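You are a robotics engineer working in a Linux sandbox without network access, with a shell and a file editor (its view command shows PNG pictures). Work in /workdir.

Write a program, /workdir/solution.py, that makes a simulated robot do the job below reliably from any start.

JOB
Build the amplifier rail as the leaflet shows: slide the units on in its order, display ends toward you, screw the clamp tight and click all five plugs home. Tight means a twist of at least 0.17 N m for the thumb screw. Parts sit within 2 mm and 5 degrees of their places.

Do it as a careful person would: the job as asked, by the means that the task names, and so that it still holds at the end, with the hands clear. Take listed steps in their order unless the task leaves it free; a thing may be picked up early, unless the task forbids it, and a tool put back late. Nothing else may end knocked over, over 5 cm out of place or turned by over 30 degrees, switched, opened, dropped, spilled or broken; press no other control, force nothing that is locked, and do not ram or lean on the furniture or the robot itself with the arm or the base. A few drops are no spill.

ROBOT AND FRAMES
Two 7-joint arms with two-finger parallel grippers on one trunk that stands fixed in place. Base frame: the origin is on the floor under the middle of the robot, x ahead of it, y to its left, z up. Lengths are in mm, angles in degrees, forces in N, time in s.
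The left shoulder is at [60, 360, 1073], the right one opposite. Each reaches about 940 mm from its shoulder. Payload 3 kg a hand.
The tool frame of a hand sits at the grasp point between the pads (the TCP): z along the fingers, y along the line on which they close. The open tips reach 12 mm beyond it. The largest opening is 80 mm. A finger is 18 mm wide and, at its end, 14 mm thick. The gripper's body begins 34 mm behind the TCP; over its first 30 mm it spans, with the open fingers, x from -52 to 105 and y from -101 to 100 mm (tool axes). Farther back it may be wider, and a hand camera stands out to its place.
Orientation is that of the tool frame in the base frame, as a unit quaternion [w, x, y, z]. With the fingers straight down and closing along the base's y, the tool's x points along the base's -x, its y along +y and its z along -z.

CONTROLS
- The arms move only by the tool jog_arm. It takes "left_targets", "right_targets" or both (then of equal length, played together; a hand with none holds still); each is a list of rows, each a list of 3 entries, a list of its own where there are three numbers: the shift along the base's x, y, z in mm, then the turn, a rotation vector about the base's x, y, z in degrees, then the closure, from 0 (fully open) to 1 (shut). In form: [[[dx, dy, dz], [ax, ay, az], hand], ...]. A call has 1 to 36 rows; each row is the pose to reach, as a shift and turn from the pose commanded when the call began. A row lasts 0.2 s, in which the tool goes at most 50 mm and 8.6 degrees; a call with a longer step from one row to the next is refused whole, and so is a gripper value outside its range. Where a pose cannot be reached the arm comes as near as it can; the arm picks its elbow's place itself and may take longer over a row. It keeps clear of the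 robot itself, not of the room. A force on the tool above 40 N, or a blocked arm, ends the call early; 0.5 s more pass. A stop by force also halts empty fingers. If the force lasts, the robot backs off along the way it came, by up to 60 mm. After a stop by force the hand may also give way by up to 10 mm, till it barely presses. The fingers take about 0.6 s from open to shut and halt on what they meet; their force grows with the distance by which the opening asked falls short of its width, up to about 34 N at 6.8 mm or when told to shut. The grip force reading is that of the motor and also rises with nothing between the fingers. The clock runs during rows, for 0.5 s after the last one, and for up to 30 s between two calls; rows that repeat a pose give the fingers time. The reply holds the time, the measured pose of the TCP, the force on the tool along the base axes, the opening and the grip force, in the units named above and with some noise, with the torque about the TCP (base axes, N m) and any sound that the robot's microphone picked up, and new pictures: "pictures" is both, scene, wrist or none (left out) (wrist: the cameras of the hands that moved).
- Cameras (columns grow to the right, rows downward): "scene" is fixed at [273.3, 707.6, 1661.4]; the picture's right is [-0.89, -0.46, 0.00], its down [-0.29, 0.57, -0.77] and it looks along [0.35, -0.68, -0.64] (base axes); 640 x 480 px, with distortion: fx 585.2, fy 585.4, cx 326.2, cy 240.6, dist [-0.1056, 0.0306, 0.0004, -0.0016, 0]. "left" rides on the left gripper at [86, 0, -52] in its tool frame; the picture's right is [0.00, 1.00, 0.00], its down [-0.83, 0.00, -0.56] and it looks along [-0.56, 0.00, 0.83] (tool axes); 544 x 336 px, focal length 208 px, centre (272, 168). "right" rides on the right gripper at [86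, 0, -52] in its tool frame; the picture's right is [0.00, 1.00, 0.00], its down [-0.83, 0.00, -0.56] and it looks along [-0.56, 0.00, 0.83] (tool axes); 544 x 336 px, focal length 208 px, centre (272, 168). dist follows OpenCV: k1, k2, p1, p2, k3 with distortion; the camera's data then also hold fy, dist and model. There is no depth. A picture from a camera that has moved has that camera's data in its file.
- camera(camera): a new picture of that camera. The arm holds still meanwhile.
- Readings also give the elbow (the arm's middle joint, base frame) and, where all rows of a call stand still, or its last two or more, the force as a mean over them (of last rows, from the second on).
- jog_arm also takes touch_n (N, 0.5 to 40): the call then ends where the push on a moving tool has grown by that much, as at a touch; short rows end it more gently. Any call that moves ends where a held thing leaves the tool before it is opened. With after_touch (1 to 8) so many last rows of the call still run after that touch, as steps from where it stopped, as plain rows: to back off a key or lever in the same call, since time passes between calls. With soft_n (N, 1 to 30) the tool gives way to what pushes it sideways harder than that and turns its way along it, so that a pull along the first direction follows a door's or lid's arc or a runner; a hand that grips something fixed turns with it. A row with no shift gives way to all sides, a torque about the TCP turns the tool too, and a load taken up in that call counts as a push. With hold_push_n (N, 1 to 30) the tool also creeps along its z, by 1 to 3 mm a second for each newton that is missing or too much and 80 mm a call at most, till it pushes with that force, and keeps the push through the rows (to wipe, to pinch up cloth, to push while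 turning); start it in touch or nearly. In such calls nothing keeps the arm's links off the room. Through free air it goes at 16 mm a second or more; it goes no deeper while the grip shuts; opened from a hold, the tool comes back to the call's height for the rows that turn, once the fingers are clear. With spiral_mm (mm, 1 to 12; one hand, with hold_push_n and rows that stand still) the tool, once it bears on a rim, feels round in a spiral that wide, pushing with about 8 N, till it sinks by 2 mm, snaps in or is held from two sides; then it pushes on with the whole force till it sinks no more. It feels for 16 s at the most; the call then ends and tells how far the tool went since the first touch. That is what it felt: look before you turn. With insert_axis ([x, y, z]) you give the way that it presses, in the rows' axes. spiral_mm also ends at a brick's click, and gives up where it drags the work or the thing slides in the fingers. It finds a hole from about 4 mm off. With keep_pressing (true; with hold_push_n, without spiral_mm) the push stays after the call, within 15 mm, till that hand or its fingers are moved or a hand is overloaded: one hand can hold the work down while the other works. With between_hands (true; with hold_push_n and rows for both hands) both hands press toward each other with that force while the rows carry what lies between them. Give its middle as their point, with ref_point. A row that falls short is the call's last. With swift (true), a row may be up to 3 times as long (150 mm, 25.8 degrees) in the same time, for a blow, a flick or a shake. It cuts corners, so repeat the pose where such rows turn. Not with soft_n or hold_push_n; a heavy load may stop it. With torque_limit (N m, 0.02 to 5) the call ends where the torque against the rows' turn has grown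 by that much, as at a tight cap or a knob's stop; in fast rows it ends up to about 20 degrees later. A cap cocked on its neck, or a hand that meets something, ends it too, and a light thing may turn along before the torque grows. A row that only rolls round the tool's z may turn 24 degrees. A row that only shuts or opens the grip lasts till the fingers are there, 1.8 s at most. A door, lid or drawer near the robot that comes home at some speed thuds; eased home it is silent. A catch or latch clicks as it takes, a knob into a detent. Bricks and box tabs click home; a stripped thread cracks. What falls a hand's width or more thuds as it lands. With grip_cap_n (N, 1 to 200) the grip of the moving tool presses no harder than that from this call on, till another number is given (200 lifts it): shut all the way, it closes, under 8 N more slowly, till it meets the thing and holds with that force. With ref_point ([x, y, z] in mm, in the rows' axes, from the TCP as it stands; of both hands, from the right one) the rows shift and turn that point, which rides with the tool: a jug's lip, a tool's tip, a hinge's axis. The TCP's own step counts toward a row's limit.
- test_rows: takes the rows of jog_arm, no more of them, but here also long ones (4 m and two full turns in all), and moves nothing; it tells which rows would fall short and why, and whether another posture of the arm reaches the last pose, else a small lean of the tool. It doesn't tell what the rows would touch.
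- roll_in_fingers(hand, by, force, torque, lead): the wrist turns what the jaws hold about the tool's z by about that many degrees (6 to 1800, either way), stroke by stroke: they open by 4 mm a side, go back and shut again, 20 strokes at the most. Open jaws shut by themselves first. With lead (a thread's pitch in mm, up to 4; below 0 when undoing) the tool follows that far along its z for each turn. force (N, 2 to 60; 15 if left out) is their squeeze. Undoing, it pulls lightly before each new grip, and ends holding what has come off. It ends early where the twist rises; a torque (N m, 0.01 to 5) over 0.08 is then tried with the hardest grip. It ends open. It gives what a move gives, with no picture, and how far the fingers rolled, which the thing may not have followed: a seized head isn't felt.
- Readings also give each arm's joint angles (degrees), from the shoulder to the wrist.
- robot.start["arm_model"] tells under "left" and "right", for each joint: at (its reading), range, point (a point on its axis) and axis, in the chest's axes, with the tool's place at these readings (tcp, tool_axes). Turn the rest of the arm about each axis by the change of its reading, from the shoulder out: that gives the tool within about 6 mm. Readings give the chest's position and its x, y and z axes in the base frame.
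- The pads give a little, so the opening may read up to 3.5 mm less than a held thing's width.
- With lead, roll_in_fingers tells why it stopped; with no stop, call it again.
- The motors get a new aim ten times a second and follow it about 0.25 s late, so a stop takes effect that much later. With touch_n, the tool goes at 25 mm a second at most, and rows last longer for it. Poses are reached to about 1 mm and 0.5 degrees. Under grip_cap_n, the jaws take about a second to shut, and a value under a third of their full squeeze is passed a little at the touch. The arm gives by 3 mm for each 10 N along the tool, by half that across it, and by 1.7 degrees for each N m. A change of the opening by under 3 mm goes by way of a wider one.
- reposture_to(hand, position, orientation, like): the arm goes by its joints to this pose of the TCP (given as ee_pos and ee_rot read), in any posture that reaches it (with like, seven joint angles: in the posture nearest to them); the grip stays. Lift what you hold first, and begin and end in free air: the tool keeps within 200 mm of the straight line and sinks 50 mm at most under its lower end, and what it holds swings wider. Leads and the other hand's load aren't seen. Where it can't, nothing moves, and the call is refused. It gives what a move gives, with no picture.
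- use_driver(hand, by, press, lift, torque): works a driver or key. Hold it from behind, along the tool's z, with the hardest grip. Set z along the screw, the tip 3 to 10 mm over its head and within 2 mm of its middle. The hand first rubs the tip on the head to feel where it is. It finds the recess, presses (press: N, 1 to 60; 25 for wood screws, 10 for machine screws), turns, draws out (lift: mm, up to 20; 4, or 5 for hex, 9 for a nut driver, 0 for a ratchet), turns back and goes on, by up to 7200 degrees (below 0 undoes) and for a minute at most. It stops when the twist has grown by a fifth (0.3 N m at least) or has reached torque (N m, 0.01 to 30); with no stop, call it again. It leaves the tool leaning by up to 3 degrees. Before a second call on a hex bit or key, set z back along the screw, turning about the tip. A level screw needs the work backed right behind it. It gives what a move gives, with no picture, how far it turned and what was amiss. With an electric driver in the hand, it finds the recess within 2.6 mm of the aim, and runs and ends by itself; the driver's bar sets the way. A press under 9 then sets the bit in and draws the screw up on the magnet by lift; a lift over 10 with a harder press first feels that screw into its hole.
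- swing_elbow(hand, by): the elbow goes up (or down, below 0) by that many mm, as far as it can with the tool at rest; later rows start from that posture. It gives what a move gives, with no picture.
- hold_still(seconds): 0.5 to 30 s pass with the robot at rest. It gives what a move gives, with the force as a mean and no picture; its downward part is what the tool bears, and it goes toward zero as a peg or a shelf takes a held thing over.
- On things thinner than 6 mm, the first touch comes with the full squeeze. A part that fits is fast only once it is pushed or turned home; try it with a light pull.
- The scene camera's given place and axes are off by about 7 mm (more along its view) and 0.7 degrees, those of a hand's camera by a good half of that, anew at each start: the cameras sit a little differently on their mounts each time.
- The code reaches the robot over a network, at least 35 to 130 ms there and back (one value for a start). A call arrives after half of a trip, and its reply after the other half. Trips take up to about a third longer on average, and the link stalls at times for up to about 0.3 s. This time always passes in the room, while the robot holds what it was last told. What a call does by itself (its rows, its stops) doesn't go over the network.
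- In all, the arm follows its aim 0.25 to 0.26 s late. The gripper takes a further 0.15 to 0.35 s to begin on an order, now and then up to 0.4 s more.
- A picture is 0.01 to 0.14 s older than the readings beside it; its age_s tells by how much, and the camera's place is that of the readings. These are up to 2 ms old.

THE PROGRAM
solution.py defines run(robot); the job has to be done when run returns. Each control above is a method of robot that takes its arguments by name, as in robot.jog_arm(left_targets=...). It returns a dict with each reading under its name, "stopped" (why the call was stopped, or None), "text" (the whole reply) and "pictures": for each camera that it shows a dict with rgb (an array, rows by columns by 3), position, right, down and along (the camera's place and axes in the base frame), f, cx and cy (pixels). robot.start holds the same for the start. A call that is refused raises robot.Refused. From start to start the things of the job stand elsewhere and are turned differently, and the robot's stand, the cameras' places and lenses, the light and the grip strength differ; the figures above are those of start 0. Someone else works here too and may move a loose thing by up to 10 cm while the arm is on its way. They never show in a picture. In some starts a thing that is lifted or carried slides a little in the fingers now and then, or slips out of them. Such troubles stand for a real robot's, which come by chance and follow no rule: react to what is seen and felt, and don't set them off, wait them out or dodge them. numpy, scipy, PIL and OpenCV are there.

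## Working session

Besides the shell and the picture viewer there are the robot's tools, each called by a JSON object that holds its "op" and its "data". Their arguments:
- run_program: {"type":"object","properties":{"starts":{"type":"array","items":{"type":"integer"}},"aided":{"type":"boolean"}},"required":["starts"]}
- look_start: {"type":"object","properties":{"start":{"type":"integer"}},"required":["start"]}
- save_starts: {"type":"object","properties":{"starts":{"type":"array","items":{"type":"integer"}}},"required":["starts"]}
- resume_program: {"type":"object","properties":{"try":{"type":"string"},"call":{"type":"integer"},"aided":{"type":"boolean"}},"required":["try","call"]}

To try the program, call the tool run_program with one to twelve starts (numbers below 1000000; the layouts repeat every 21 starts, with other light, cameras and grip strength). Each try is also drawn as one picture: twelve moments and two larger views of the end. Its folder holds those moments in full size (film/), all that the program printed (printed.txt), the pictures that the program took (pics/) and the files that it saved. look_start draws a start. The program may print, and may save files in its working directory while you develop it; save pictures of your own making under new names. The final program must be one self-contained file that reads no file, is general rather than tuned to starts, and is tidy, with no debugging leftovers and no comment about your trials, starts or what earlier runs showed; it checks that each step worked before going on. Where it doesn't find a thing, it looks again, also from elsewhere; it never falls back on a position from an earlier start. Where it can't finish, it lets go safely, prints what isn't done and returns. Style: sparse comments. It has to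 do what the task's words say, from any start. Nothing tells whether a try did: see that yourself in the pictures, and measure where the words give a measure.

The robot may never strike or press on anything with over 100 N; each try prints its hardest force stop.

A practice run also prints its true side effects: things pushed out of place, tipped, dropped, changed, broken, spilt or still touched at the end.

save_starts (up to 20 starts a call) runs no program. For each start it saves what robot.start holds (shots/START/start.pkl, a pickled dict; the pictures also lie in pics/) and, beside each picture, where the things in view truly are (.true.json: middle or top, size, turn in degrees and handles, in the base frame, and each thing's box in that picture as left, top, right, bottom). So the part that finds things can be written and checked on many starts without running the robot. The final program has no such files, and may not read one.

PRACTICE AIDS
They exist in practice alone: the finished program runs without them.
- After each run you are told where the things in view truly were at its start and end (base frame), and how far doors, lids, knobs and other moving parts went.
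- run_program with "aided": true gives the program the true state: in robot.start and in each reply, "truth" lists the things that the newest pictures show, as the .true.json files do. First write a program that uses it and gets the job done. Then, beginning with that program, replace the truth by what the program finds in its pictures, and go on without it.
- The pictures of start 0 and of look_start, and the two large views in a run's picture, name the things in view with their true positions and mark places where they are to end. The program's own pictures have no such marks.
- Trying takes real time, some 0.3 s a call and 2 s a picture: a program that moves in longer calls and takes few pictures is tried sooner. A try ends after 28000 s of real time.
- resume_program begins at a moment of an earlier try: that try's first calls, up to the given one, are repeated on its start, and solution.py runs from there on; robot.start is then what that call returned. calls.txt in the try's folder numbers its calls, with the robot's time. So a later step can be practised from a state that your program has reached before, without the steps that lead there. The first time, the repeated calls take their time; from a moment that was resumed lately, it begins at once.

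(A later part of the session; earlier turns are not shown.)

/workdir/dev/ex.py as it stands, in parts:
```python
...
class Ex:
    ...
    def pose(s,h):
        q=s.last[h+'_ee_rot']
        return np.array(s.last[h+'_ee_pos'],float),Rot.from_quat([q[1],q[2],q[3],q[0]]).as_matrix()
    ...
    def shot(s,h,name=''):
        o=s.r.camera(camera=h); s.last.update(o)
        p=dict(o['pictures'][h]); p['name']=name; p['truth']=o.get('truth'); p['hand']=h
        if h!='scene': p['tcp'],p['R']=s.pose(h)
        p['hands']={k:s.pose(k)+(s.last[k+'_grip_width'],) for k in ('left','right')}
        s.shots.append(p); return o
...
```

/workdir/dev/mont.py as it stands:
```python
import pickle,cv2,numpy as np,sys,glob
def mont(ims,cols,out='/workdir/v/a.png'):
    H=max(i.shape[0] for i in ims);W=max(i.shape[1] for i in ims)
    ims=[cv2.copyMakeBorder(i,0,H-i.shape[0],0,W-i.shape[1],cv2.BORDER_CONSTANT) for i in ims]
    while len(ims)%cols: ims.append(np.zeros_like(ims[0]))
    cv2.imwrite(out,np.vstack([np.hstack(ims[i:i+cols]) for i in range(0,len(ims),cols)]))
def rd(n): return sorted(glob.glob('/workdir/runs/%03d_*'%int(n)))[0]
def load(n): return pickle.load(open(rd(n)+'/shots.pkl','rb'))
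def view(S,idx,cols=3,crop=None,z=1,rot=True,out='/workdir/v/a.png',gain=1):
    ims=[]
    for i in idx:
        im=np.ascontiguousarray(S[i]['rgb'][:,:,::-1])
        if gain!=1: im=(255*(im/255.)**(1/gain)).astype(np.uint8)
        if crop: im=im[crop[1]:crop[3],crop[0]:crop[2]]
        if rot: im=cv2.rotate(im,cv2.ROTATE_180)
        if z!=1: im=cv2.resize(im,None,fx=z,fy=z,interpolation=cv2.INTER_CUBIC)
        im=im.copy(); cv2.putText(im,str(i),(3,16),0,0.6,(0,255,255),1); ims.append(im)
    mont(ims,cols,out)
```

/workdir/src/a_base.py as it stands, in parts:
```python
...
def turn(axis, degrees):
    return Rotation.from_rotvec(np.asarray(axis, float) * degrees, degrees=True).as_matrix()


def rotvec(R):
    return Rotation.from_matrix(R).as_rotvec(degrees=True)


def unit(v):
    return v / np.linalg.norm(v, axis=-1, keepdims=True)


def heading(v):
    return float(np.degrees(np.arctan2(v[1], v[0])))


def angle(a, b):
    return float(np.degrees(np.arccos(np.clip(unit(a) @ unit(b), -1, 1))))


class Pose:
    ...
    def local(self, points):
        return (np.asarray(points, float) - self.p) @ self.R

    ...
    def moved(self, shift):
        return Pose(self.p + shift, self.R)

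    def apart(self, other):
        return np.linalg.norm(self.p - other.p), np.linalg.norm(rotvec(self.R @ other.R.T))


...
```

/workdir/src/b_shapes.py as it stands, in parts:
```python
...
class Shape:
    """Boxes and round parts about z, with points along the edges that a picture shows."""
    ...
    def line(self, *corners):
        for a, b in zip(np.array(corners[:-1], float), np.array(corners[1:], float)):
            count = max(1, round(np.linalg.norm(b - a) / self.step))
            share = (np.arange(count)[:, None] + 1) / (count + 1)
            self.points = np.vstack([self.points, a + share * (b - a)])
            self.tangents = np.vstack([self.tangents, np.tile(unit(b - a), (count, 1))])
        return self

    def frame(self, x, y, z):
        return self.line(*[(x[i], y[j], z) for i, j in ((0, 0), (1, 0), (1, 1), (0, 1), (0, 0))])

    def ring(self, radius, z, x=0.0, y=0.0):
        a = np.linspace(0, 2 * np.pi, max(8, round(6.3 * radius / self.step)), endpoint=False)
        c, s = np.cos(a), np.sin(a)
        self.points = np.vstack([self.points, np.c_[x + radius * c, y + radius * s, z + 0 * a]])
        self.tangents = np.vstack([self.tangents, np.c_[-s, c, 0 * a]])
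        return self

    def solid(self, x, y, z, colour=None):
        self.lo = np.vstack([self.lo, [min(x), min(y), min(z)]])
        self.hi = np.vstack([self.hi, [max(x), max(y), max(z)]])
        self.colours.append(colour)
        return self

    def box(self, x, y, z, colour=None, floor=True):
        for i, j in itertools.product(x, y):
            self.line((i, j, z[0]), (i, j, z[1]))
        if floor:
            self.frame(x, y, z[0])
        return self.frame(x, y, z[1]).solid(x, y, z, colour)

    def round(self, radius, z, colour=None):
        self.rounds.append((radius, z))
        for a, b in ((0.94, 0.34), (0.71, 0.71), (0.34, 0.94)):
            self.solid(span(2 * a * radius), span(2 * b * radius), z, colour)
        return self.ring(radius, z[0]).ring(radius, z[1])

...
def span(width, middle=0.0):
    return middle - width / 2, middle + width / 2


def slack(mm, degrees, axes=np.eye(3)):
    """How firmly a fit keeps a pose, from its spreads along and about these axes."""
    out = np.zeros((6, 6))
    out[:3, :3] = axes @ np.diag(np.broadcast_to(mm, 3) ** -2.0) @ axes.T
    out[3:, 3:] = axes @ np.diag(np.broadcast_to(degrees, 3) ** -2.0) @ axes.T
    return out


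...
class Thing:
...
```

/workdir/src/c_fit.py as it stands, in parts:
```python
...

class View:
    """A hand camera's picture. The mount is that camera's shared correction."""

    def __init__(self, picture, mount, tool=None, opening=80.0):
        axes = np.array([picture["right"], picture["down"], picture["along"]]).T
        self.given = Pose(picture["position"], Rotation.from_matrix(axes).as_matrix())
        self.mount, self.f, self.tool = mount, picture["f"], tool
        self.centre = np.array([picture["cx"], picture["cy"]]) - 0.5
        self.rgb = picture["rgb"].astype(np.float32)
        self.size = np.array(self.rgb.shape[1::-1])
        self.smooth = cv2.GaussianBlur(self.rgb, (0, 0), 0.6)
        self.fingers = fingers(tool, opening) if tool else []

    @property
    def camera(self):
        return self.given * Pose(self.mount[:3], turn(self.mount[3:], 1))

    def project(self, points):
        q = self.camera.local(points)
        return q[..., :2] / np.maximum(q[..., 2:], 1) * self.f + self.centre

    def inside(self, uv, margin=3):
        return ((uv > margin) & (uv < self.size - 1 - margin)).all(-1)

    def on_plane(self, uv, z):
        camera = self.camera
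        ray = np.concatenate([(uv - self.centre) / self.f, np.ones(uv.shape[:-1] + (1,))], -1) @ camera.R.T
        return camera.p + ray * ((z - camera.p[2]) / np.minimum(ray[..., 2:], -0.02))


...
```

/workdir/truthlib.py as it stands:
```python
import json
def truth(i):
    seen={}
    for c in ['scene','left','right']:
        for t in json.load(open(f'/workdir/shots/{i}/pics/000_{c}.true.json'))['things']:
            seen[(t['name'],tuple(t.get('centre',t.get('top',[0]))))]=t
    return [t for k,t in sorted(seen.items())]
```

View /workdir/v/a.png

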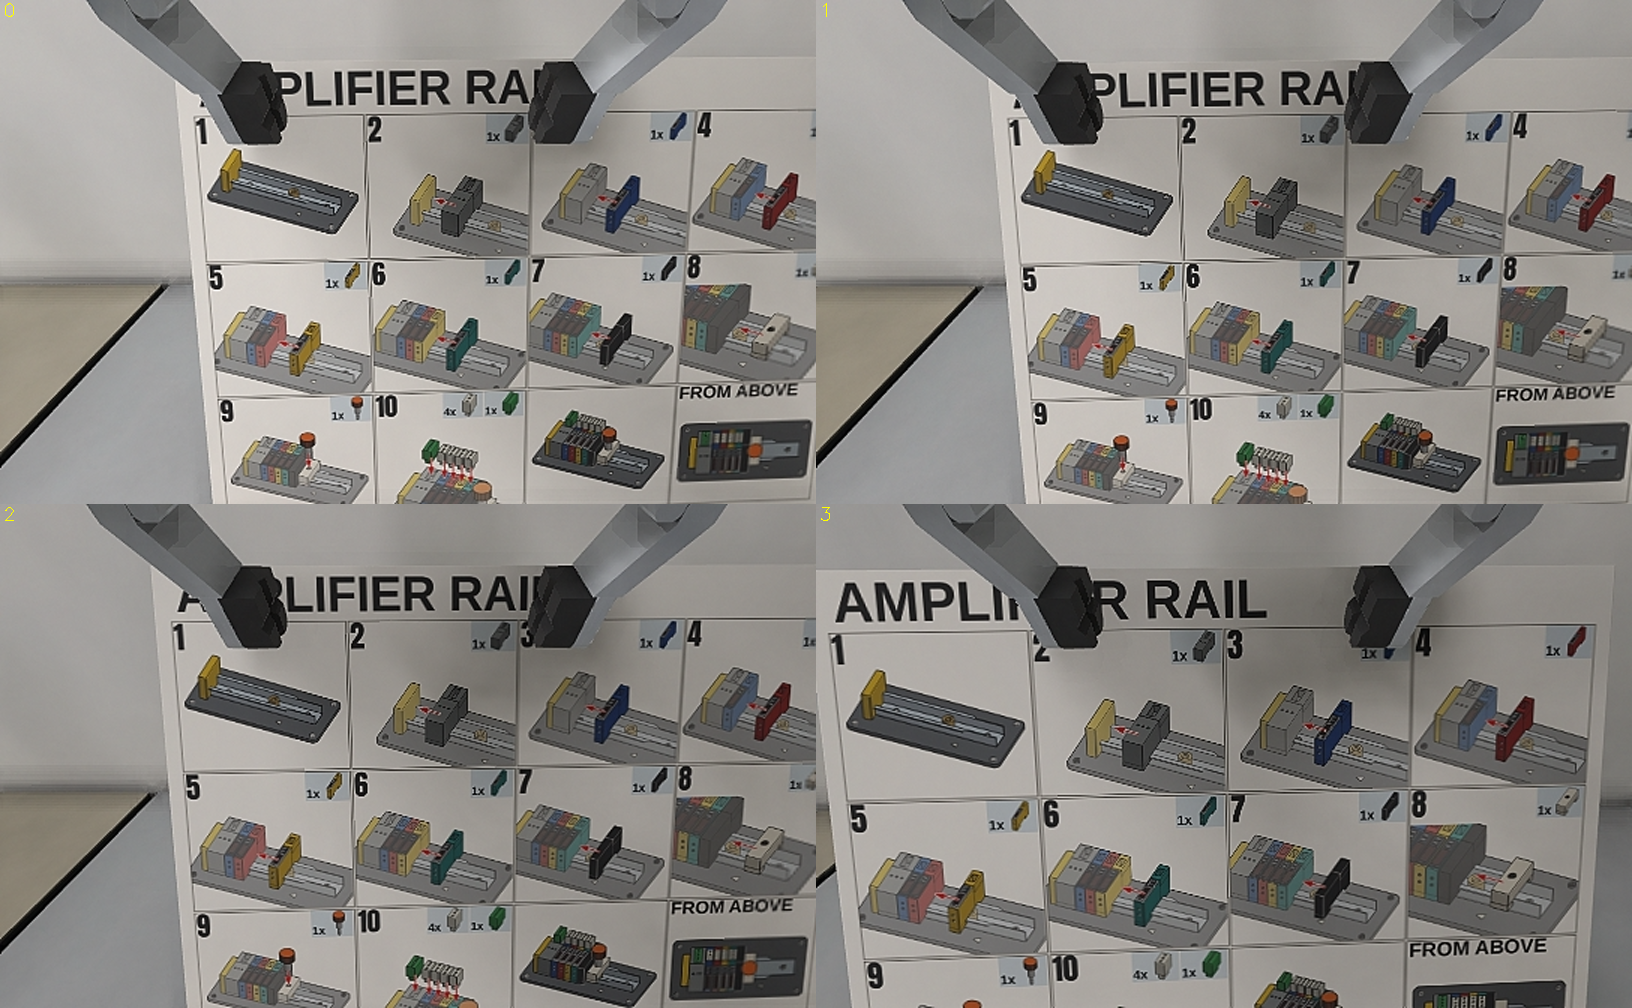

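```bash
cd /workdir; cat >> src/b_shapes.py <<'EOF'


def slider(width, length, height, colour):
    """A body with the slot that runs on the rail."""
    x = span(width)
    shape = Shape(3).box(x, span(length), (0, height), colour, floor=False)
    for k in (1, -1):
        end, hook = k * length / 2, k * 14.5
        shape.line((x[0], hook, 0), (x[0], end, 0), (x[1], end, 0), (x[1], hook, 0))
        shape.line((k * x[1], -17, SLOT), (k * x[1], 17, SLOT))
    return shape


def amplifier(colour):
    shape = slider(12, 72, 36, colour).frame(span(6.6), span(12.6, SOCKET), 36)
    return shape.frame(span(10), (-34, 6), 37.3).solid(span(10), (-34, 6), (36, 37.3), "black")


def plug(width, length, colour):
    body = Shape(2).box(span(width), span(length), (TONGUE, 24), colour)
    return body.box(span(width - 4), span(length - 6), (0, TONGUE), colour)


def rail_shape():
    shape = Shape(4).solid((-27, 179.8), span(96), (0, PLATE), "plate")
    shape.box((-11, 0), span(51.4), (PLATE, 46.3), "yellow", floor=False)
    for x in (-27, 179.8):
        shape.line((x, -40, PLATE), (x, 40, PLATE))
    for k in (1, -1):
        shape.line((-19, k * 48, PLATE), (171.8, k * 48, PLATE))
        shape.line((0, k * 17.5, FLANGE), (120.4, k * 17.5, FLANGE), (127.7, k * 13.4, FLANGE))
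        shape.line((0, k * 12, FLANGE), (120.4, k * 12, FLANGE))
        shape.solid((0, 120.4), (k * 12, k * 17.5), (FLANGE - 1, FLANGE), "steel")
        shape.solid((0, 165), (k * 12, k * 13.4), (PLATE, FLANGE), "steel")
        shape.ring(3.3, 9, -17.6, k * 39).ring(3.3, 9, 170.3, k * 39)
    shape.line((108, -30, PLATE), (116.5, -34.2, PLATE), (116.5, -25.8, PLATE), (108, -30, PLATE))
    return shape.ring(7.5, 20.2, BOSS)


TABLE, PLATE, FLANGE, SLOT, SOCKET, TONGUE, BOSS = 740.0, 6.0, 21.0, 6.0, 23.0, 8.0, 93.6
RAIL = rail_shape()
BOARD = Shape(4).box(span(136), span(110), (0, 26), "plate")
SHAPES = {
    "gateway": slider(24, 72, 36, "grey").frame(span(8.6), span(18.6, SOCKET), 36),
    **{f"{colour} amplifier": amplifier(colour) for colour in ("blue", "red", "yellow", "teal")},
    "end unit": slider(12, 72, 36, "black"),
    "clamp": slider(18, 50, 20, "beige").ring(3.4, 20),
    "screw": Shape(2).round(12, (44, 58), "orange").round(6, (22, 44), "steel").round(3, (0, 22), "steel"),
    "green plug": plug(12, 24, "green"),
    "white plug": plug(10, 18, "white"),
}
EOF
cat > src/d_arm.py <<'EOF'


# ---------------------------------------------------------------- arms

class Trouble(Exception):
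    """A step did not go as planned."""


def pointing(yaw, lean=(0, 0, 0)):
    return turn(lean, 1) @ turn(Z, yaw) @ DOWN


class Arm:
    def __init__(self, robot, side):
        self.robot, self.side, self.sign = robot, side, 1 if side == "left" else -1
        self.shoulder = np.add(robot.start["chest position"], robot.start["arm_model"][side]["point"][0])
        self.mount, self.closure = np.zeros(6), 0.0
        self.take(robot.start)
        self.aim = self.pose

    def take(self, reply):
        read = {key[len(self.side) + 1:]: value for key, value in reply.items() if key.startswith(self.side)}
        self.pose = Pose(read["ee_pos"], Rotation.from_quat(np.roll(read["ee_rot"], -1)).as_matrix())
        self.force, self.opening = np.array(read["contact_force"]), read["grip_width"]
        self.joints, self.elbow = np.array(read["joint angles"]), np.array(read["elbow"])
        self.reply = reply
        return reply

    def stance(self, pose):
        """The fingers' lean, and their yaw counted within the last joint's range."""
        down = pose.R[:, 2]
        lean = unit(np.cross(-Z, down) + 1e-12) * angle(-Z, down)
        middle = heading(pose.p - self.shoulder) - 45 * self.sign
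        off = (heading(turn(lean, -1) @ -pose.R[:, 0]) - middle + 180) % 360 - 180
        return lean, middle + off, off

    def stretch(self, pose):
        way = pose.local(self.shoulder) + 207 * Z
        return np.hypot(way[2], np.hypot(*way[:2]) - 88)

    def reaches(self, pose):
        return 330 < self.stretch(pose) < 712 and abs(self.stance(pose)[2]) < 150

    def steps(self, poses, mm=45.0, degrees=8.0, start=None):
        out = [start or self.aim]
        for goal in poses:
            a = out[-1]
            (lean0, yaw0, _), (lean1, yaw1, _) = self.stance(a), self.stance(goal)
            swing = np.hypot(np.linalg.norm(lean1 - lean0), yaw1 - yaw0) * 1.05
            count = int(max(1, np.ceil(np.linalg.norm(goal.p - a.p) / mm), np.ceil(swing / degrees)))
            for k in np.arange(1, count + 1) / count:
                R = pointing(yaw0 + k * (yaw1 - yaw0), lean0 + k * (lean1 - lean0))
                out.append(Pose(a.p + k * (goal.p - a.p), R))
        return out[1:]

    def rows(self, poses):
        rows = [[(p.p - self.aim.p).tolist(), rotvec(p.R @ self.aim.R.T).tolist(), self.closure] for p in poses]
        return {f"{self.side}_targets": rows}

    def move(self, *poses, mm=45.0, degrees=8.0, rest=0, **options):
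        """Goes through the poses; tells why it was stopped, if it was."""
        steps = self.steps(poses, mm, degrees)
        steps += steps[-1:] * rest
        while steps:
            count = 1 + sum(1 for _ in itertools.takewhile(lambda p: p.apart(self.aim)[1] < 160, steps[1:36]))
            reply = self.take(self.robot.jog_arm(**self.rows(steps[:count]), **options))
            self.aim, steps = steps[count - 1], steps[count:]
            if reply["stopped"] or "hold_push_n" in options or self.pose.apart(self.aim)[0] > 9:
                self.aim = self.pose
                return reply["stopped"]
        return None

    def settle(self, goal, within=0.25):
        for _ in range(4):
            mm, degrees = goal.apart(self.pose)
            if mm < within and degrees < 2 * within:
                break
            self.move(Pose(self.aim.p + goal.p - self.pose.p, goal.R @ self.pose.R.T @ self.aim.R), rest=1)

    def grip(self, opening, **options):
        self.closure = float(np.clip(1 - opening / 80, 0, 1))
        return self.move(self.aim, rest=2, **options)

    def look(self):
        reply = self.take(self.robot.camera(camera=self.side))
        return View(reply["pictures"][self.side], self.mount, self.pose, self.opening)
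EOF
cat > dev/lab.py <<'EOF'
"""helpers for experiments run as solution.py"""
from dv import *
LOG=[]
def say(arm,tag):
    r=arm.reply; extra=[l for l in r['text'].split('\n') if not l.startswith(('left_','right_','chest','clock','truth'))]
    print(tag,'p',arm.pose.p.round(1),'aim-p',(arm.aim.p-arm.pose.p).round(1),'F',arm.force,'w',arm.opening,'t',r['clock'],'|',' '.join(extra)[:300])
def snap(arm,name=''):
    v=arm.look(); p=dict(arm.reply['pictures'][arm.side]); p.update(name=name,hand=arm.side,tcp=arm.pose.p,R=arm.pose.R,truth=arm.reply.get('truth'),hands={arm.side:(arm.pose.p,arm.pose.R,arm.opening)})
    LOG.append(p); pickle.dump(LOG,open('shots.pkl','wb')); return v
def P(x,y,yaw,z=740): return Pose([x,y,z],turn(Z,yaw))
ALONG=np.array([-0.5622,0,0.827]); EYE=np.array([86,0,-52.])
def camto(arm,target,dist,R):
    g=Pose(np.array(target,float)-R@ALONG*dist-R@EYE,R); arm.move(g,rest=1); return g
EOF
cat > solution.py <<'EOF'
import sys; sys.path[:0]=['/workdir/dev','/workdir']
from lab import *
def run(robot):
    L,R=Arm(robot,'left'),Arm(robot,'right')
    L.move(Pose([450,350,1050],DOWN))
    R.mount[:]=[.44,-2.55,.71,.05,-.15,.03]
    rail=Thing('rail',RAIL,P(724.85,-86.9,-89.9))
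    R.move(Pose([600,-300,950],DOWN))
    amp=Thing('a',SHAPES['blue amplifier'],P(639,-201,101))
    vs=[]
    for yaw in (0,90):
        camto(R,[680,-190,760],190,pointing(yaw)); vs.append(snap(R))
    fit([amp,rail],vs); print(amp.pose.p,heading(amp.pose.R[:,0]),amp.support,rail.pose.p,heading(rail.pose.R[:,0]),rail.support)
    for flip in (0,180):
        G=Pose([3.5,0,27],pointing(flip))
        print(flip,R.stance(amp.pose*G),R.stance(rail.pose*G),R.stretch(rail.pose*G))
    G=Pose([3.5,0,27],pointing(0))
    g=amp.pose*G
    R.move(g.moved(60*Z)); R.move(g.moved(26*Z),rest=1); say(R,'above'); R.settle(g.moved(26*Z)); say(R,'settled'); snap(R,'above')
    R.move(g,mm=5,touch_n=4); say(R,'down')
    R.grip(0); say(R,'grip'); v=snap(R,'gripped')
    R.move(g.moved(80*Z),mm=20); say(R,'lift')
    seat=lambda x,z=0: rail.pose*Pose([x,0,FLANGE-SLOT+z])
    R.move(seat(146,80)*G); R.move(seat(146,12)*G,rest=1); v=snap(R,'held')
    amp.pose=v.tool*G.inv(); amp.slack=slack([3,.1,3],[3,5,1],v.tool.R); fit([amp],[v]); G2=amp.pose.inv()*v.tool
    print('G2',G2.p.round(2),rotvec(G2.R@G.R.T).round(2),amp.support)
    R.settle(seat(146,10)*G2); say(R,'over rail')
    R.move(seat(146,-3)*G2,mm=1,touch_n=3); say(R,'set'); print('part in rail',rail.pose.local((R.pose*G2.inv()).p).round(2)); snap(R,'set')
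    z=rail.pose.local((R.pose*G2.inv()).p)[2]-15+0.3
    for x in (146,135,125,115,100,80,50,20,9):
        R.move(seat(x,z)*G2,mm=4,touch_n=10,rest=2); say(R,'x %d'%x)
    R.move(seat(3,z)*G2,mm=.5,touch_n=8); say(R,'home'); print('part in rail',rail.pose.local((R.pose*G2.inv()).p).round(2)); snap(R,'home')
    R.grip(80); say(R,'open'); R.move(R.aim.moved(80*Z),mm=20); v=snap(R,'left')
    amp.pose=seat(6); amp.slack=slack(2,3); fit([amp],[v],[rail]); print(rail.pose.local(amp.pose.p).round(2),rotvec(rail.pose.R.T@amp.pose.R).round(1),amp.support)
EOF
```

```text
(no output)
```

{"op": "run_program", "data": {"starts": [3], "aided": true}}

```text
start 3: the program crashed; ended at 8 s after 4 calls; force stops 0; side effects: none; picture: runs/011_start3/film.png
truly, at the start (base frame, mm): gateway unit middle [826.0, -518.0, 758.0], turned -6.0 degrees; rail amplifier middle [630.0, -412.0, 759.0], turned -140.0 degrees; rail amplifier middle [642.0, -323.0, 759.0], turned -178.0 degrees; rail amplifier middle [750.0, -460.0, 759.0], turned 111.0 degrees; rail amplifier middle [639.0, -201.0, 759.0], turned 101.0 degrees; end unit middle [794.0, -232.0, 758.0], turned -179.0 degrees; end clamp middle [579.0, -313.0, 750.0], turned 168.0 degrees; terminal plug middle [678.0, 162.0, 752.0], turned -177.0 degrees; amplifier plug middle [794.0, -156.0, 752.0], turned 0.0 degrees; amplifier plug middle [577.0, -85.0, 752.0], turned -143.0 degrees; amplifier plug middle [807.0, 72.0, 752.0], turned -90.0 degrees; amplifier plug middle [688.0, -114.0, 758.0], turned -109.0 degrees; thumb screw middle [790.0, -39.0, 748.0], turned -72.0 degrees; plug board middle [715.0, 52.0, 753.0], turned -90.0 degrees; amplifier rail leaflet middle [941.0, -160.0, 873.0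], turned -88.0 degrees
truly, at the end (base frame, mm): gateway unit middle [826.0, -518.0, 758.0], turned -6.0 degrees; rail amplifier middle [630.0, -412.0, 759.0], turned -140.0 degrees; rail amplifier middle [642.0, -323.0, 759.0], turned -178.0 degrees; rail amplifier middle [750.0, -460.0, 759.0], turned 111.0 degrees; rail amplifier middle [639.0, -201.0, 759.0], turned 101.0 degrees; end unit middle [794.0, -232.0, 758.0], turned -179.0 degrees; end clamp middle [579.0, -313.0, 750.0], turned 168.0 degrees; terminal plug middle [678.0, 162.0, 752.0], turned -177.0 degrees; amplifier plug middle [794.0, -156.0, 752.0], turned 0.0 degrees; amplifier plug middle [577.0, -85.0, 752.0], turned -143.0 degrees; amplifier plug middle [807.0, 72.0, 752.0], turned -90.0 degrees; amplifier plug middle [688.0, -114.0, 758.0], turned -109.0 degrees; thumb screw middle [790.0, -39.0, 748.0], turned -72.0 degrees; plug board middle [715.0, 52.0, 753.0], turned -90.0 degrees; amplifier rail leaflet middle [941.0, -160.0, 873.0], turned -88.0 degrees
Traceback (most recent call last):
  File "solution.py", line 12, in run
    camto(R,[680,-190,760],190,pointing(yaw)); vs.append(snap(R))
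                                                         ~~~~^^^
  File "/workdir/dev/lab.py", line 8, in snap
    v=arm.look(); p=dict(arm.reply['pictures'][arm.side]); p.update(name=name,hand=arm.side,tcp=arm.pose.p,R=arm.pose.R,truth=arm.reply.get('truth'),hands={arm.side:(arm.pose.p,arm.pose.R,arm.opening)})
  File "/workdir/src/d_arm.py", line 85, in look
    reply = self.take(self.robot.camera(camera=self.side))
  File "/workdir/src/d_arm.py", line 23, in take
    self.pose = Pose(read["ee_pos"], Rotation.from_quat(np.roll(read["ee_rot"], -1)).as_matrix())
                     ~~~~^^^^^^^^^^
KeyError: 'ee_pos'
```

```bash
cd /workdir; python - <<'EOF'
import re
s=open('src/d_arm.py').read()
s=s.replace('''        reply = self.take(self.robot.camera(camera=self.side))
        return View(reply["pictures"][self.side], self.mount, self.pose, self.opening)
''','''        self.shot = self.robot.camera(camera=self.side)
        picture = self.shot["pictures"][self.side]
        self.pose = camera_pose(picture) * self.lens.inv()
        return View(picture, self.mount, self.pose, self.opening)
''')
s=s.replace('''        self.aim = self.pose

    def take''','''        self.aim = self.pose
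        self.lens = self.pose.inv() * camera_pose(robot.start["pictures"][side])

    def take''')
open('src/d_arm.py','w').write(s)
s=open('src/c_fit.py').read()
s=s.replace('''        axes = np.array([picture["right"], picture["down"], picture["along"]]).T
        self.given = Pose(picture["position"], Rotation.from_matrix(axes).as_matrix())
''','''        self.given = camera_pose(picture)
''').replace('''class View:''','''def camera_pose(picture):
    axes = np.array([picture["right"], picture["down"], picture["along"]]).T
    return Pose(picture["position"], Rotation.from_matrix(axes).as_matrix())


class View:''')
open('src/c_fit.py','w').write(s)
s=open('dev/lab.py').read()
s=s.replace("arm.reply['pictures']","arm.shot['pictures']").replace("arm.reply.get('truth')","arm.shot.get('truth')")
open('dev/lab.py','w').write(s)
EOF
```

```text
(no output)
```

{"op": "run_program", "data": {"starts": [3], "aided": true}}

```text
start 3: the program ran to its end; ended at 61 s after 40 calls; force stops 0; side effects: none; picture: runs/012_start3/film.png
truly, at the start (base frame, mm): gateway unit middle [826.0, -518.0, 758.0], turned -6.0 degrees; rail amplifier middle [630.0, -412.0, 759.0], turned -140.0 degrees; rail amplifier middle [642.0, -323.0, 759.0], turned -178.0 degrees; rail amplifier middle [750.0, -460.0, 759.0], turned 111.0 degrees; rail amplifier middle [639.0, -201.0, 759.0], turned 101.0 degrees; end unit middle [794.0, -232.0, 758.0], turned -179.0 degrees; end clamp middle [579.0, -313.0, 750.0], turned 168.0 degrees; terminal plug middle [678.0, 162.0, 752.0], turned -177.0 degrees; amplifier plug middle [794.0, -156.0, 752.0], turned 0.0 degrees; amplifier plug middle [577.0, -85.0, 752.0], turned -143.0 degrees; amplifier plug middle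 [807.0, 72.0, 752.0], turned -90.0 degrees; amplifier plug middle [688.0, -114.0, 758.0], turned -109.0 degrees; thumb screw middle [790.0, -39.0, 748.0], turned -72.0 degrees; plug board middle [715.0, 52.0, 753.0], turned -90.0 degrees; amplifier rail leaflet middle [941.0, -160.0, 873.0], turned -88.0 degrees
truly, at the end (base frame, mm): gateway unit middle [826.0, -518.0, 758.0], turned -6.0 degrees; rail amplifier middle [630.0, -412.0, 759.0], turned -140.0 degrees; rail amplifier middle [642.0, -323.0, 759.0], turned -178.0 degrees; rail amplifier middle [750.0, -460.0, 759.0], turned 111.0 degrees; rail amplifier middle [639.0, -199.0, 759.0], turned 97.0 degrees; end unit middle [794.0, -232.0, 758.0], turned -179.0 degrees; end clamp middle [579.0, -313.0, 750.0], turned 168.0 degrees; terminal plug middle [678.0, 162.0, 752.0], turned -177.0 degrees; amplifier plug middle [794.0, -156.0, 752.0], turned 0.0 degrees; amplifier plug middle [577.0, -85.0, 752.0], turned -143.0 degrees; amplifier plug middle [807.0, 72.0, 752.0], turned -90.0 degrees; amplifier plug middle [688.0, -114.0, 758.0], turned -105.0 degrees; thumb screw middle [790.0, -39.0, 748.0], turned -72.0 degrees; plug board middle [715.0, 52.0, 753.0], turned -90.0 degrees; amplifier rail leaflet middle [941.0, -160.0, 873.0], turned -88.0 degrees
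 [-0.1 -0.1 -0.2] w 71.6 t 21.3 | right joints allow a turn about the tool's z of: [240.0, -160.0]
lift p [ 638.  -196.4  847. ] aim-p [0. 0. 0.] F [-0.5 -0.1 -0.1] w 0.0 t 23.3 | right joints allow a turn about the tool's z of: [240.0, -160.0] stopped in row 4 (right hand): the held thing left the tool; the commanded pose is now the measured one
G2 [ 5.25 -0.58 26.75] [ 1.22 -2.06 -0.06] 0.17555246909567276
over rail p [ 724.5 -238.1  792. ] aim-p [-0.1  0.3  0.2] F [ 0.   0.6 -0.3] w 0.0 t 33.8 | right joints allow a turn about the tool's z of: [40.0, -340.0]
set p [ 724.3 -238.1  778.7] aim-p [ 0.2 -0.   0.1] F [ 0.3 -0.5  0.2] w 0.0 t 37.2 | right joints allow a turn about the tool's z of: [40.0, -340.0]
part in rail [146.03  -0.21  11.93]
x 146 p [ 724.3 -238.1  778.8] aim-p [ 0.2 -0.  -0.2] F [-1.  -0.1 -0.5] w 0.0 t 38.4 | right joints allow a turn about the tool's z of: [40.0, -340.0]
x 135 p [ 724.1 -227.6  778.7] aim-p [ 0.4  0.5 -0.1] F [-0.3  0.6  0. ] w 0.0 t 40.0 | right joints allow a turn about the tool's z of: [40.0, -340.0]
x 125 p [ 725.1 -217.2  779.4] aim-p [-0.6  0.1 -0.8] F [0.7 0.2 0.2] w 0.0 t 41.5 | right joints allow a turn about the tool's z of: [40.0, -340.0]
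x 115 p [ 724.9 -207.2  777.8] aim-p [-0.4  0.1  0.8] F [ 0.1 -1.1  0.3] w 0.0 t 43.1 | right joints allow a turn about the tool's z of: [40.0, -340.0]
x 100 p [ 724.8 -191.4  778. ] aim-p [-0.4 -0.7  0.6] F [-0.3 -0.4  0. ] w 0.0 t 44.9 | right joints allow a turn about the tool's z of: [40.0, -340.0]
x 80 p [ 724.5 -172.4  778.3] aim-p [-0.1  0.3  0.3] F [ 0.3 -0.9 -0.7] w 0.0 t 47.0 | right joints allow a turn about the tool's z of: [40.0, -340.0]
x 50 p [ 723.9 -142.3  778.1] aim-p [0.5 0.2 0.5] F [0.5 0.5 1.1] w 0.0 t 49.6 | right joints allow a turn about the tool's z of: [30.0, -350.0]
x 20 p [ 724.2 -112.8  778. ] aim-p [0.2 0.7 0.6] F [-0.4  0.2  0.1] w 0.0 t 52.2 | right joints allow a turn about the tool's z of: [30.0, -350.0]
x 9 p [ 723.9 -101.3  778.6] aim-p [ 0.4  0.2 -0. ] F [-0.4  0.   0.2] w 0.0 t 53.8 | right joints allow a turn about the tool's z of: [30.0, -350.0]
home p [724.2 -97.3 778.3] aim-p [0.1 2.2 0.3] F [-1.6 -4.7  2.3] w 0.0 t 56.9 | right joints allow a turn about the tool's z of: [30.0, -350.0]
part in rail [ 5.160e+00 -1.000e-02  1.155e+01]
open p [724.2 -97.3 778.3] aim-p [0.1 2.2 0.3] F [ 0.5  0.2 -1. ] w 79.4 t 59.2 | right joints allow a turn about the tool's z of: [30.0, -350.0]
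[ 6.07 -0.36 15.92] [-0.1 -0.4  0.8] 0.2196654260113347
```

```bash
cd /workdir; head -12 runs/012_start3/printed.txt; cat runs/012_start3/calls.txt | head -20; cd dev; python -c "
from mont import *
S=load(12); print(len(S),[s['name'] for s in S])
view(S,range(6),3,z=1,gain=1.2)
"
```

```text
[ 638.86604463 -199.92735821  740.00072037] 101.58904173729387 0.7088170869693097 [724.91177005 -86.88015636 740.00018745] -89.94037868192163 0.8101405956960305
0 (array([-7.65338231e-05, -1.33880159e-04,  5.72959062e-11]), 101.58904173733949, 40.801020652808916) (array([-1.26457902e-04,  4.54830251e-04,  5.72957970e-11]), -89.94037868247912, -157.0096823334533) 637.3468073113465
180 (array([-7.65338231e-05, -1.33880159e-04,  5.72959062e-11]), -78.41095826266051, -139.19897934719108) (array([-1.26457902e-04,  4.54830251e-04,  5.72957970e-11]), 90.05962131752088, 22.9903176665467) 637.3468073113467
above p [ 639.1 -196.3  793.3] aim-p [-0.9 -0.2 -0.3] F [-0.5  0.6 -0.1] w 80.1 t 13.6 | right joints allow a turn about the tool's z of: [240.0, -160.0]
settled p [ 638.5 -196.4  792.4] aim-p [-1.   0.2 -0.1] F [-0.7  0.7  0.3] w 80.1 t 17.4 | right joints allow a turn about the tool's z of: [240.0, -160.0]
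down p [ 638.4 -196.8  767.4] aim-p [-0.2  0.3 -0.4] F [-0.1 -0.2  0.4] w 80.1 t 19.3 | right joints allow a turn about the tool's z of: [240.0, -160.0]
grip p [ 638.7 -196.9  767.4] aim-p [-0.5  0.4 -0.4] F [-0.1 -0.1 -0.2] w 71.6 t 21.3 | right joints allow a turn about the tool's z of: [240.0, -160.0]
lift p [ 638.  -196.4  847. ] aim-p [0. 0. 0.] F [-0.5 -0.1 -0.1] w 0.0 t 23.3 | right joints allow a turn about the tool's z of: [240.0, -160.0] stopped in row 4 (right hand): the held thing left the tool; the commanded pose is now the measured one
G2 [ 5.25 -0.58 26.75] [ 1.22 -2.06 -0.06] 0.17555246909567276
over rail p [ 724.5 -238.1  792. ] aim-p [-0.1  0.3  0.2] F [ 0.   0.6 -0.3] w 0.0 t 33.8 | right joints allow a turn about the tool's z of: [40.0, -340.0]
set p [ 724.3 -238.1  778.7] aim-p [ 0.2 -0.   0.1] F [ 0.3 -0.5  0.2] w 0.0 t 37.2 | right joints allow a turn about the tool's z of: [40.0, -340.0]
part in rail [146.03  -0.21  11.93]
1 3.4 s jog_arm
2 5.9 s jog_arm
3 8.2 s jog_arm
4 8.3 s camera
5 11.5 s jog_arm
6 11.5 s camera
7 12.6 s jog_arm
8 13.6 s jog_arm
9 14.6 s jog_arm
10 15.5 s jog_arm
11 16.5 s jog_arm
12 17.4 s jog_arm
13 17.5 s camera
14 19.3 s jog_arm
15 21.3 s jog_arm
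16 21.4 s camera
17 23.3 s jog_arm
18 28.1 s jog_arm
19 29.7 s jog_arm
20 30.8 s jog_arm
8 ['', '', 'above', 'gripped', 'held', 'set', 'home', 'left']
```

View /workdir/v/a.png

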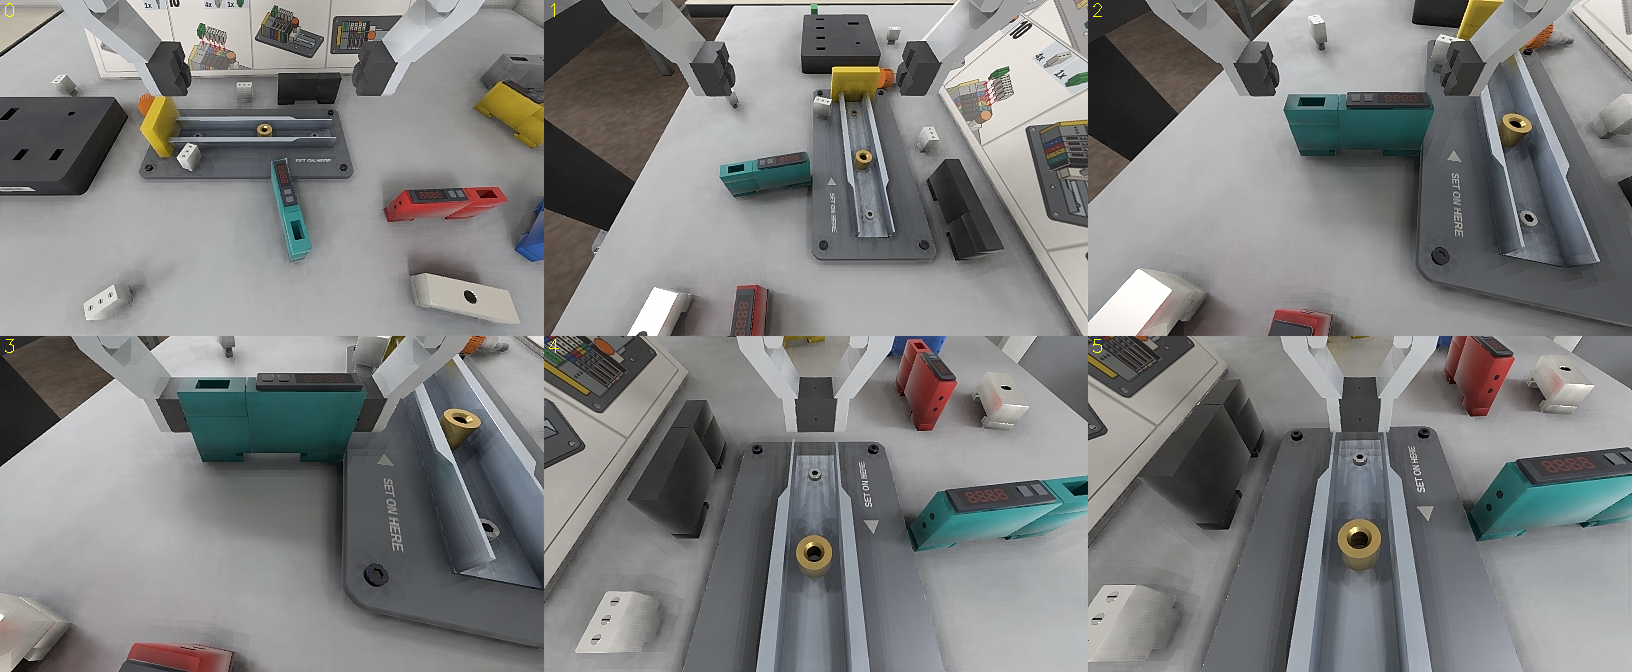

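```bash
cd /workdir; cat > solution.py <<'EOF'
import sys; sys.path[:0]=['/workdir/dev','/workdir']
from lab import *
def run(robot):
    L,R=Arm(robot,'left'),Arm(robot,'right')
    L.move(Pose([450,350,1050],DOWN))
    R.mount[:]=[.44,-2.55,.71,.05,-.15,.03]
    R.move(Pose([600,-300,950],DOWN))
    amp=P(638.87,-199.93,101.6)
    G=Pose([3.5,0,27],pointing(0))
    g=amp*G
    R.move(g.moved(60*Z)); R.move(g.moved(26*Z),rest=1); R.settle(g.moved(26*Z))
    R.move(g,mm=5,touch_n=4); say(R,'down')
    R.grip(0); say(R,'grip'); print(R.reply['right_grasp_force'])
    for z in (2,5,10,20,40,80):
        R.move(g.moved(z*Z),mm=5); say(R,'lift'); print(R.reply['right_grasp_force']); snap(R)
        if R.opening<50: break
EOF
```

```text
(no output)
```

{"op": "run_program", "data": {"starts": [3], "aided": true}}

```text
start 3: the program ran to its end; ended at 26 s after 22 calls; force stops 0; side effects: none; picture: runs/013_start3/film.png
truly, at the start (base frame, mm): gateway unit middle [826.0, -518.0, 758.0], turned -6.0 degrees; rail amplifier middle [630.0, -412.0, 759.0], turned -140.0 degrees; rail amplifier middle [642.0, -323.0, 759.0], turned -178.0 degrees; rail amplifier middle [750.0, -460.0, 759.0], turned 111.0 degrees; rail amplifier middle [639.0, -201.0, 759.0], turned 101.0 degrees; end unit middle [794.0, -232.0, 758.0], turned -179.0 degrees; end clamp middle [579.0, -313.0, 750.0], turned 168.0 degrees; terminal plug middle [678.0, 162.0, 752.0], turned -177.0 degrees; amplifier plug middle [794.0, -156.0, 752.0], turned 0.0 degrees; amplifier plug middle [577.0, -85.0, 752.0], turned -143.0 degrees; amplifier plug middle [807.0, 72.0, 752.0], turned -90.0 degrees; amplifier plug middle [688.0, -114.0, 758.0], turned -109.0 degrees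; thumb screw middle [790.0, -39.0, 748.0], turned -72.0 degrees; plug board middle [715.0, 52.0, 753.0], turned -90.0 degrees; amplifier rail leaflet middle [941.0, -160.0, 873.0], turned -88.0 degrees
truly, at the end (base frame, mm): gateway unit middle [826.0, -518.0, 758.0], turned -6.0 degrees; rail amplifier middle [630.0, -412.0, 759.0], turned -140.0 degrees; rail amplifier middle [642.0, -323.0, 759.0], turned -178.0 degrees; rail amplifier middle [750.0, -460.0, 759.0], turned 111.0 degrees; rail amplifier middle [630.0, -171.0, 746.0], turned 152.0 degrees; end unit middle [794.0, -232.0, 758.0], turned -179.0 degrees; end clamp middle [579.0, -313.0, 750.0], turned 168.0 degrees; terminal plug middle [678.0, 162.0, 752.0], turned -177.0 degrees; amplifier plug middle [794.0, -156.0, 752.0], turned 0.0 degrees; amplifier plug middle [577.0, -85.0, 752.0], turned -143.0 degrees; amplifier plug middle [807.0, 72.0, 752.0], turned -90.0 degrees; amplifier plug middle [688.0, -114.0, 758.0], turned -109.0 degrees; thumb screw middle [790.0, -39.0, 748.0], turned -72.0 degrees; plug board middle [715.0, 52.0, 753.0], turned -90.0 degrees; amplifier rail leaflet middle [941.0, -160.0, 873.0], turned -88.0 degrees
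down p [ 637.4 -196.4  766.9] aim-p [ 0.8 -0.1  0.1] F [ 0.  -0.6  0.4] w 80.1 t 16.7 | right joints allow a turn about the tool's z of: [240.0, -160.0]
grip p [ 637.3 -196.5  766.9] aim-p [ 0.9 -0.   0.1] F [ 0.5 -0.1 -0.4] w 71.4 t 18.6 | right joints allow a turn about the tool's z of: [240.0, -160.0]
28.4
lift p [ 638.2 -196.8  769.6] aim-p [-0.   0.3 -0.6] F [ 0.6  1.  -0.2] w 71.4 t 19.4 | right joints allow a turn about the tool's z of: [240.0, -160.0]
28.7
lift p [ 638.3 -196.6  772.9] aim-p [-0.1  0.1 -0.9] F [-0.3 -1.5 -0.5] w 71.4 t 20.2 | right joints allow a turn about the tool's z of: [240.0, -160.0]
28.2
lift p [ 638.2 -196.6  777.1] aim-p [-0.   0.1 -0.1] F [ 0.7 -0.6 -0.1] w 71.4 t 21.0 | right joints allow a turn about the tool's z of: [240.0, -160.0]
28.1
lift p [ 637.7 -196.7  786.4] aim-p [0.5 0.2 0.6] F [ 1.2 -0.3 -0.1] w 71.4 t 22.1 | right joints allow a turn about the tool's z of: [240.0, -160.0]
27.9
lift p [ 637.6 -196.5  806.9] aim-p [ 0.6 -0.   0.1] F [-0.9 -0.4 -0.7] w 71.4 t 23.5 | right joints allow a turn about the tool's z of: [240.0, -160.0]
28.3
lift p [ 637.8 -196.3  846.7] aim-p [0. 0. 0.] F [ 0.9 -0.1 -0.5] w 0.0 t 26.3 | right joints allow a turn about the tool's z of: [240.0, -160.0] stopped in row 8 (right hand): the held thing left the tool; the commanded pose is now the measured one
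20.7
```

```bash
cd /workdir/dev; python -c "
from mont import *
S=load(13)
view(S,range(6),3,z=1,gain=1.2)
"
```

```text
(no output)
```

View /workdir/v/a.png

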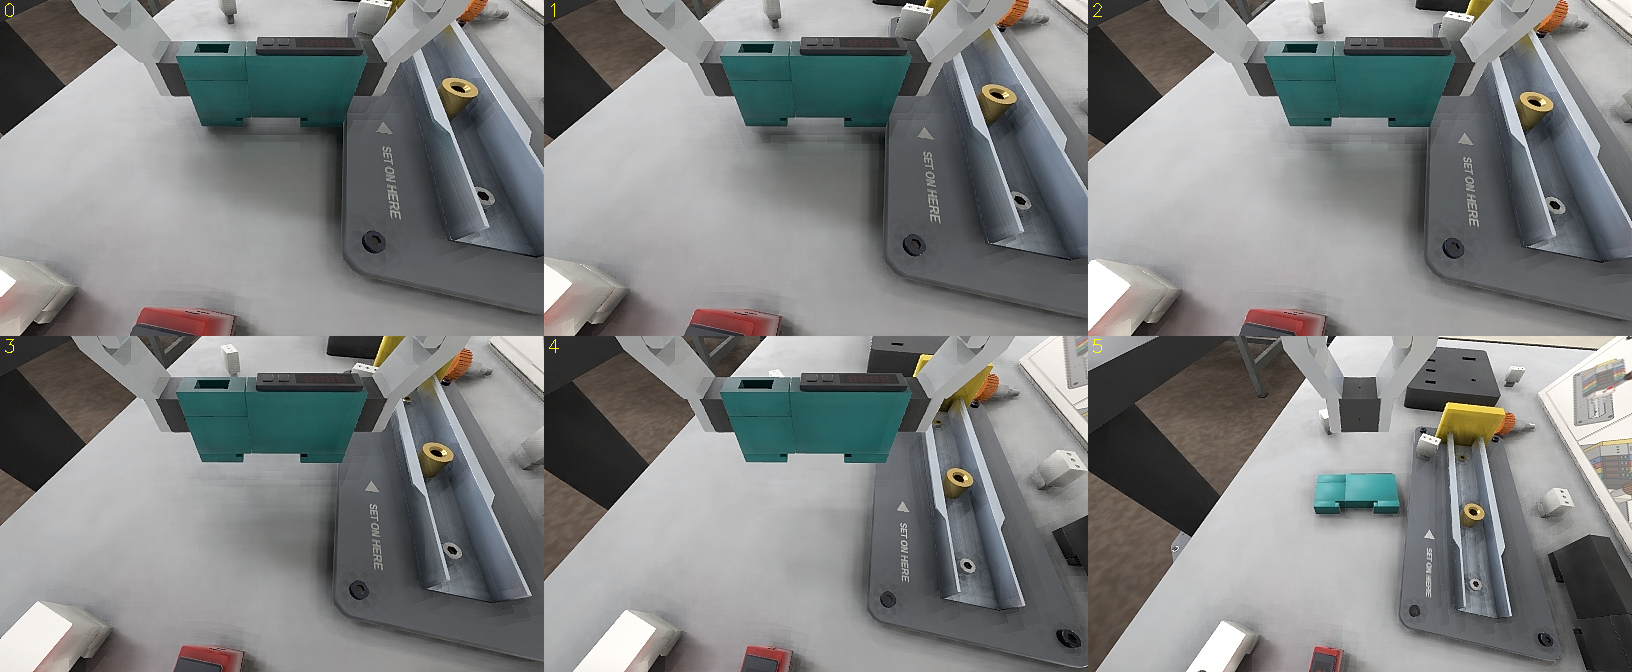

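```bash
cd /workdir
cat >> dev/lab.py <<'EOF'
def say(arm,tag):
    r=arm.reply; extra=[l for l in r['text'].split('\n') if not l.startswith(('left_','right_','chest','clock','truth')) and 'joints allow' not in l]
    print(tag,'p',arm.pose.p.round(1),'e',(arm.aim.p-arm.pose.p).round(1),'F',arm.force,'w',arm.opening,'t',r['clock'],'|',' '.join(extra)[:300])
np.set_printoptions(suppress=True)
def tuck(R):
    q=R.joints+np.array([25,0,-40,0,30,0,0]); quat=np.roll(Rotation.from_matrix(R.aim.R).as_quat(),1)
    R.take(R.robot.reposture_to(hand='right',position=R.aim.p.tolist(),orientation=quat.tolist(),like=q.tolist())); R.aim=R.pose; print('elbow',R.elbow)
def travel(A,goal,z=860):
    a=A.aim; return A.move(Pose([*a.p[:2],max(z,a.p[2])],a.R),Pose([*goal.p[:2],max(z,goal.p[2])],goal.R),goal,rest=1)
def pick(A,t,G,w,up=30):
    g=t.pose*G; A.closure=1-min(80,w+12)/80
    travel(A,g.moved(up*Z)); v=snap(A,'pre'); fit([t],[v],reaches=(6,4,3,2,1.5)); g=t.pose*G
    print('pre',t.name,t.pose.p.round(1),round(t.support,2))
    A.move(g.moved(20*Z),rest=1); A.move(g,mm=5,touch_n=5); A.grip(0); say(A,'grip'); return t.pose.inv()*A.pose
def inhand(A,t,G,others=()):
    v=snap(A,'held'); t.pose=v.tool*G.inv(); t.slack=slack([3,.15,3],[2,5,1],v.tool.R); fit([t],[v],others); G2=t.pose.inv()*v.tool
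    print('in hand',(G2.p-G.p).round(2),rotvec(G2.R@G.R.T).round(2),round(t.support,2)); return G2,v
EOF
cat > solution.py <<'EOF'
import sys; sys.path[:0]=['/workdir/dev','/workdir']
from lab import *
def run(robot):
    L,R=Arm(robot,'left'),Arm(robot,'right')
    L.move(Pose([450,350,1050],DOWN))
    R.mount[:]=[.44,-2.55,.71,.05,-.15,.03]
    rail=Thing('rail',RAIL,P(724.9,-86.9,-89.94))
    R.move(Pose([600,-300,950],DOWN)); tuck(R)
    t=Thing('plug',SHAPES['white plug'],P(688,-114,-109,746))
    G=pick(R,t,Pose([0,0,22],pointing(180)),18)
    if not travel(R,P(600,-140,0,745)*G):
        R.move(P(600,-140,0,738)*G,mm=1,touch_n=2); say(R,'down'); R.grip(30)
    else: say(R,'lost')
    x=0
    seat=lambda x,z=0: rail.pose*Pose([x,0,FLANGE-SLOT+z])
    for name,w,l,h,pose in [('gateway',24,72,27,P(826,-518,-6)),('blue amplifier',12,72,27,P(630,-412,-140)),('red amplifier',12,72,27,P(642,-323,-178)),('yellow amplifier',12,72,27,P(750,-460,111)),('teal amplifier',12,72,27,P(639,-201,101)),('end unit',12,72,27,P(794,-232,-179)),('clamp',18,50,16,P(579,-313,168))]:
        t=Thing(name,SHAPES[name],pose); off={24:0,12:4,18:3}[w]
        G=min([Pose([off,0,h],pointing(f)) for f in (0,180)],key=lambda G:abs(R.stance(pose*G)[2]+20))
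        G=pick(R,t,G,l)
        if travel(R,seat(146,12)*G): say(R,'lost'); return
        G,v=inhand(R,t,G,[rail])
        R.move(seat(146,3)*G,mm=5,touch_n=3,rest=1); say(R,'near')
        R.move(seat(146,-3)*G,mm=.7,touch_n=2); say(R,'set'); q=rail.pose.local((R.pose*G.inv()).p); print('  in rail',q.round(2))
        z=q[2]-15+0.4; x+=w/2
        R.move(seat(146,z)*G); 
        R.move(seat(105,z)*G,mm=3,touch_n=10,rest=2); say(R,'on')
        R.move(seat(x+3,z)*G,mm=5,touch_n=10,rest=2); say(R,'slid')
        R.move(seat(x-4,z)*G,mm=.5,touch_n=8); say(R,'home'); print('  in rail',rail.pose.local((R.pose*G.inv()).p).round(2),'want',x)
        R.grip(l+8); R.move(R.aim.moved(45*Z),mm=20); v=snap(R,'left')
        t.pose=seat(x); t.slack=slack(2,3); fit([t],[v],[rail]); print('  seen',rail.pose.local(t.pose.p).round(2),rotvec(rail.pose.R.T@t.pose.R).round(1),round(t.support,2))
        x+=w/2
EOF
```

```text
(no output)
```

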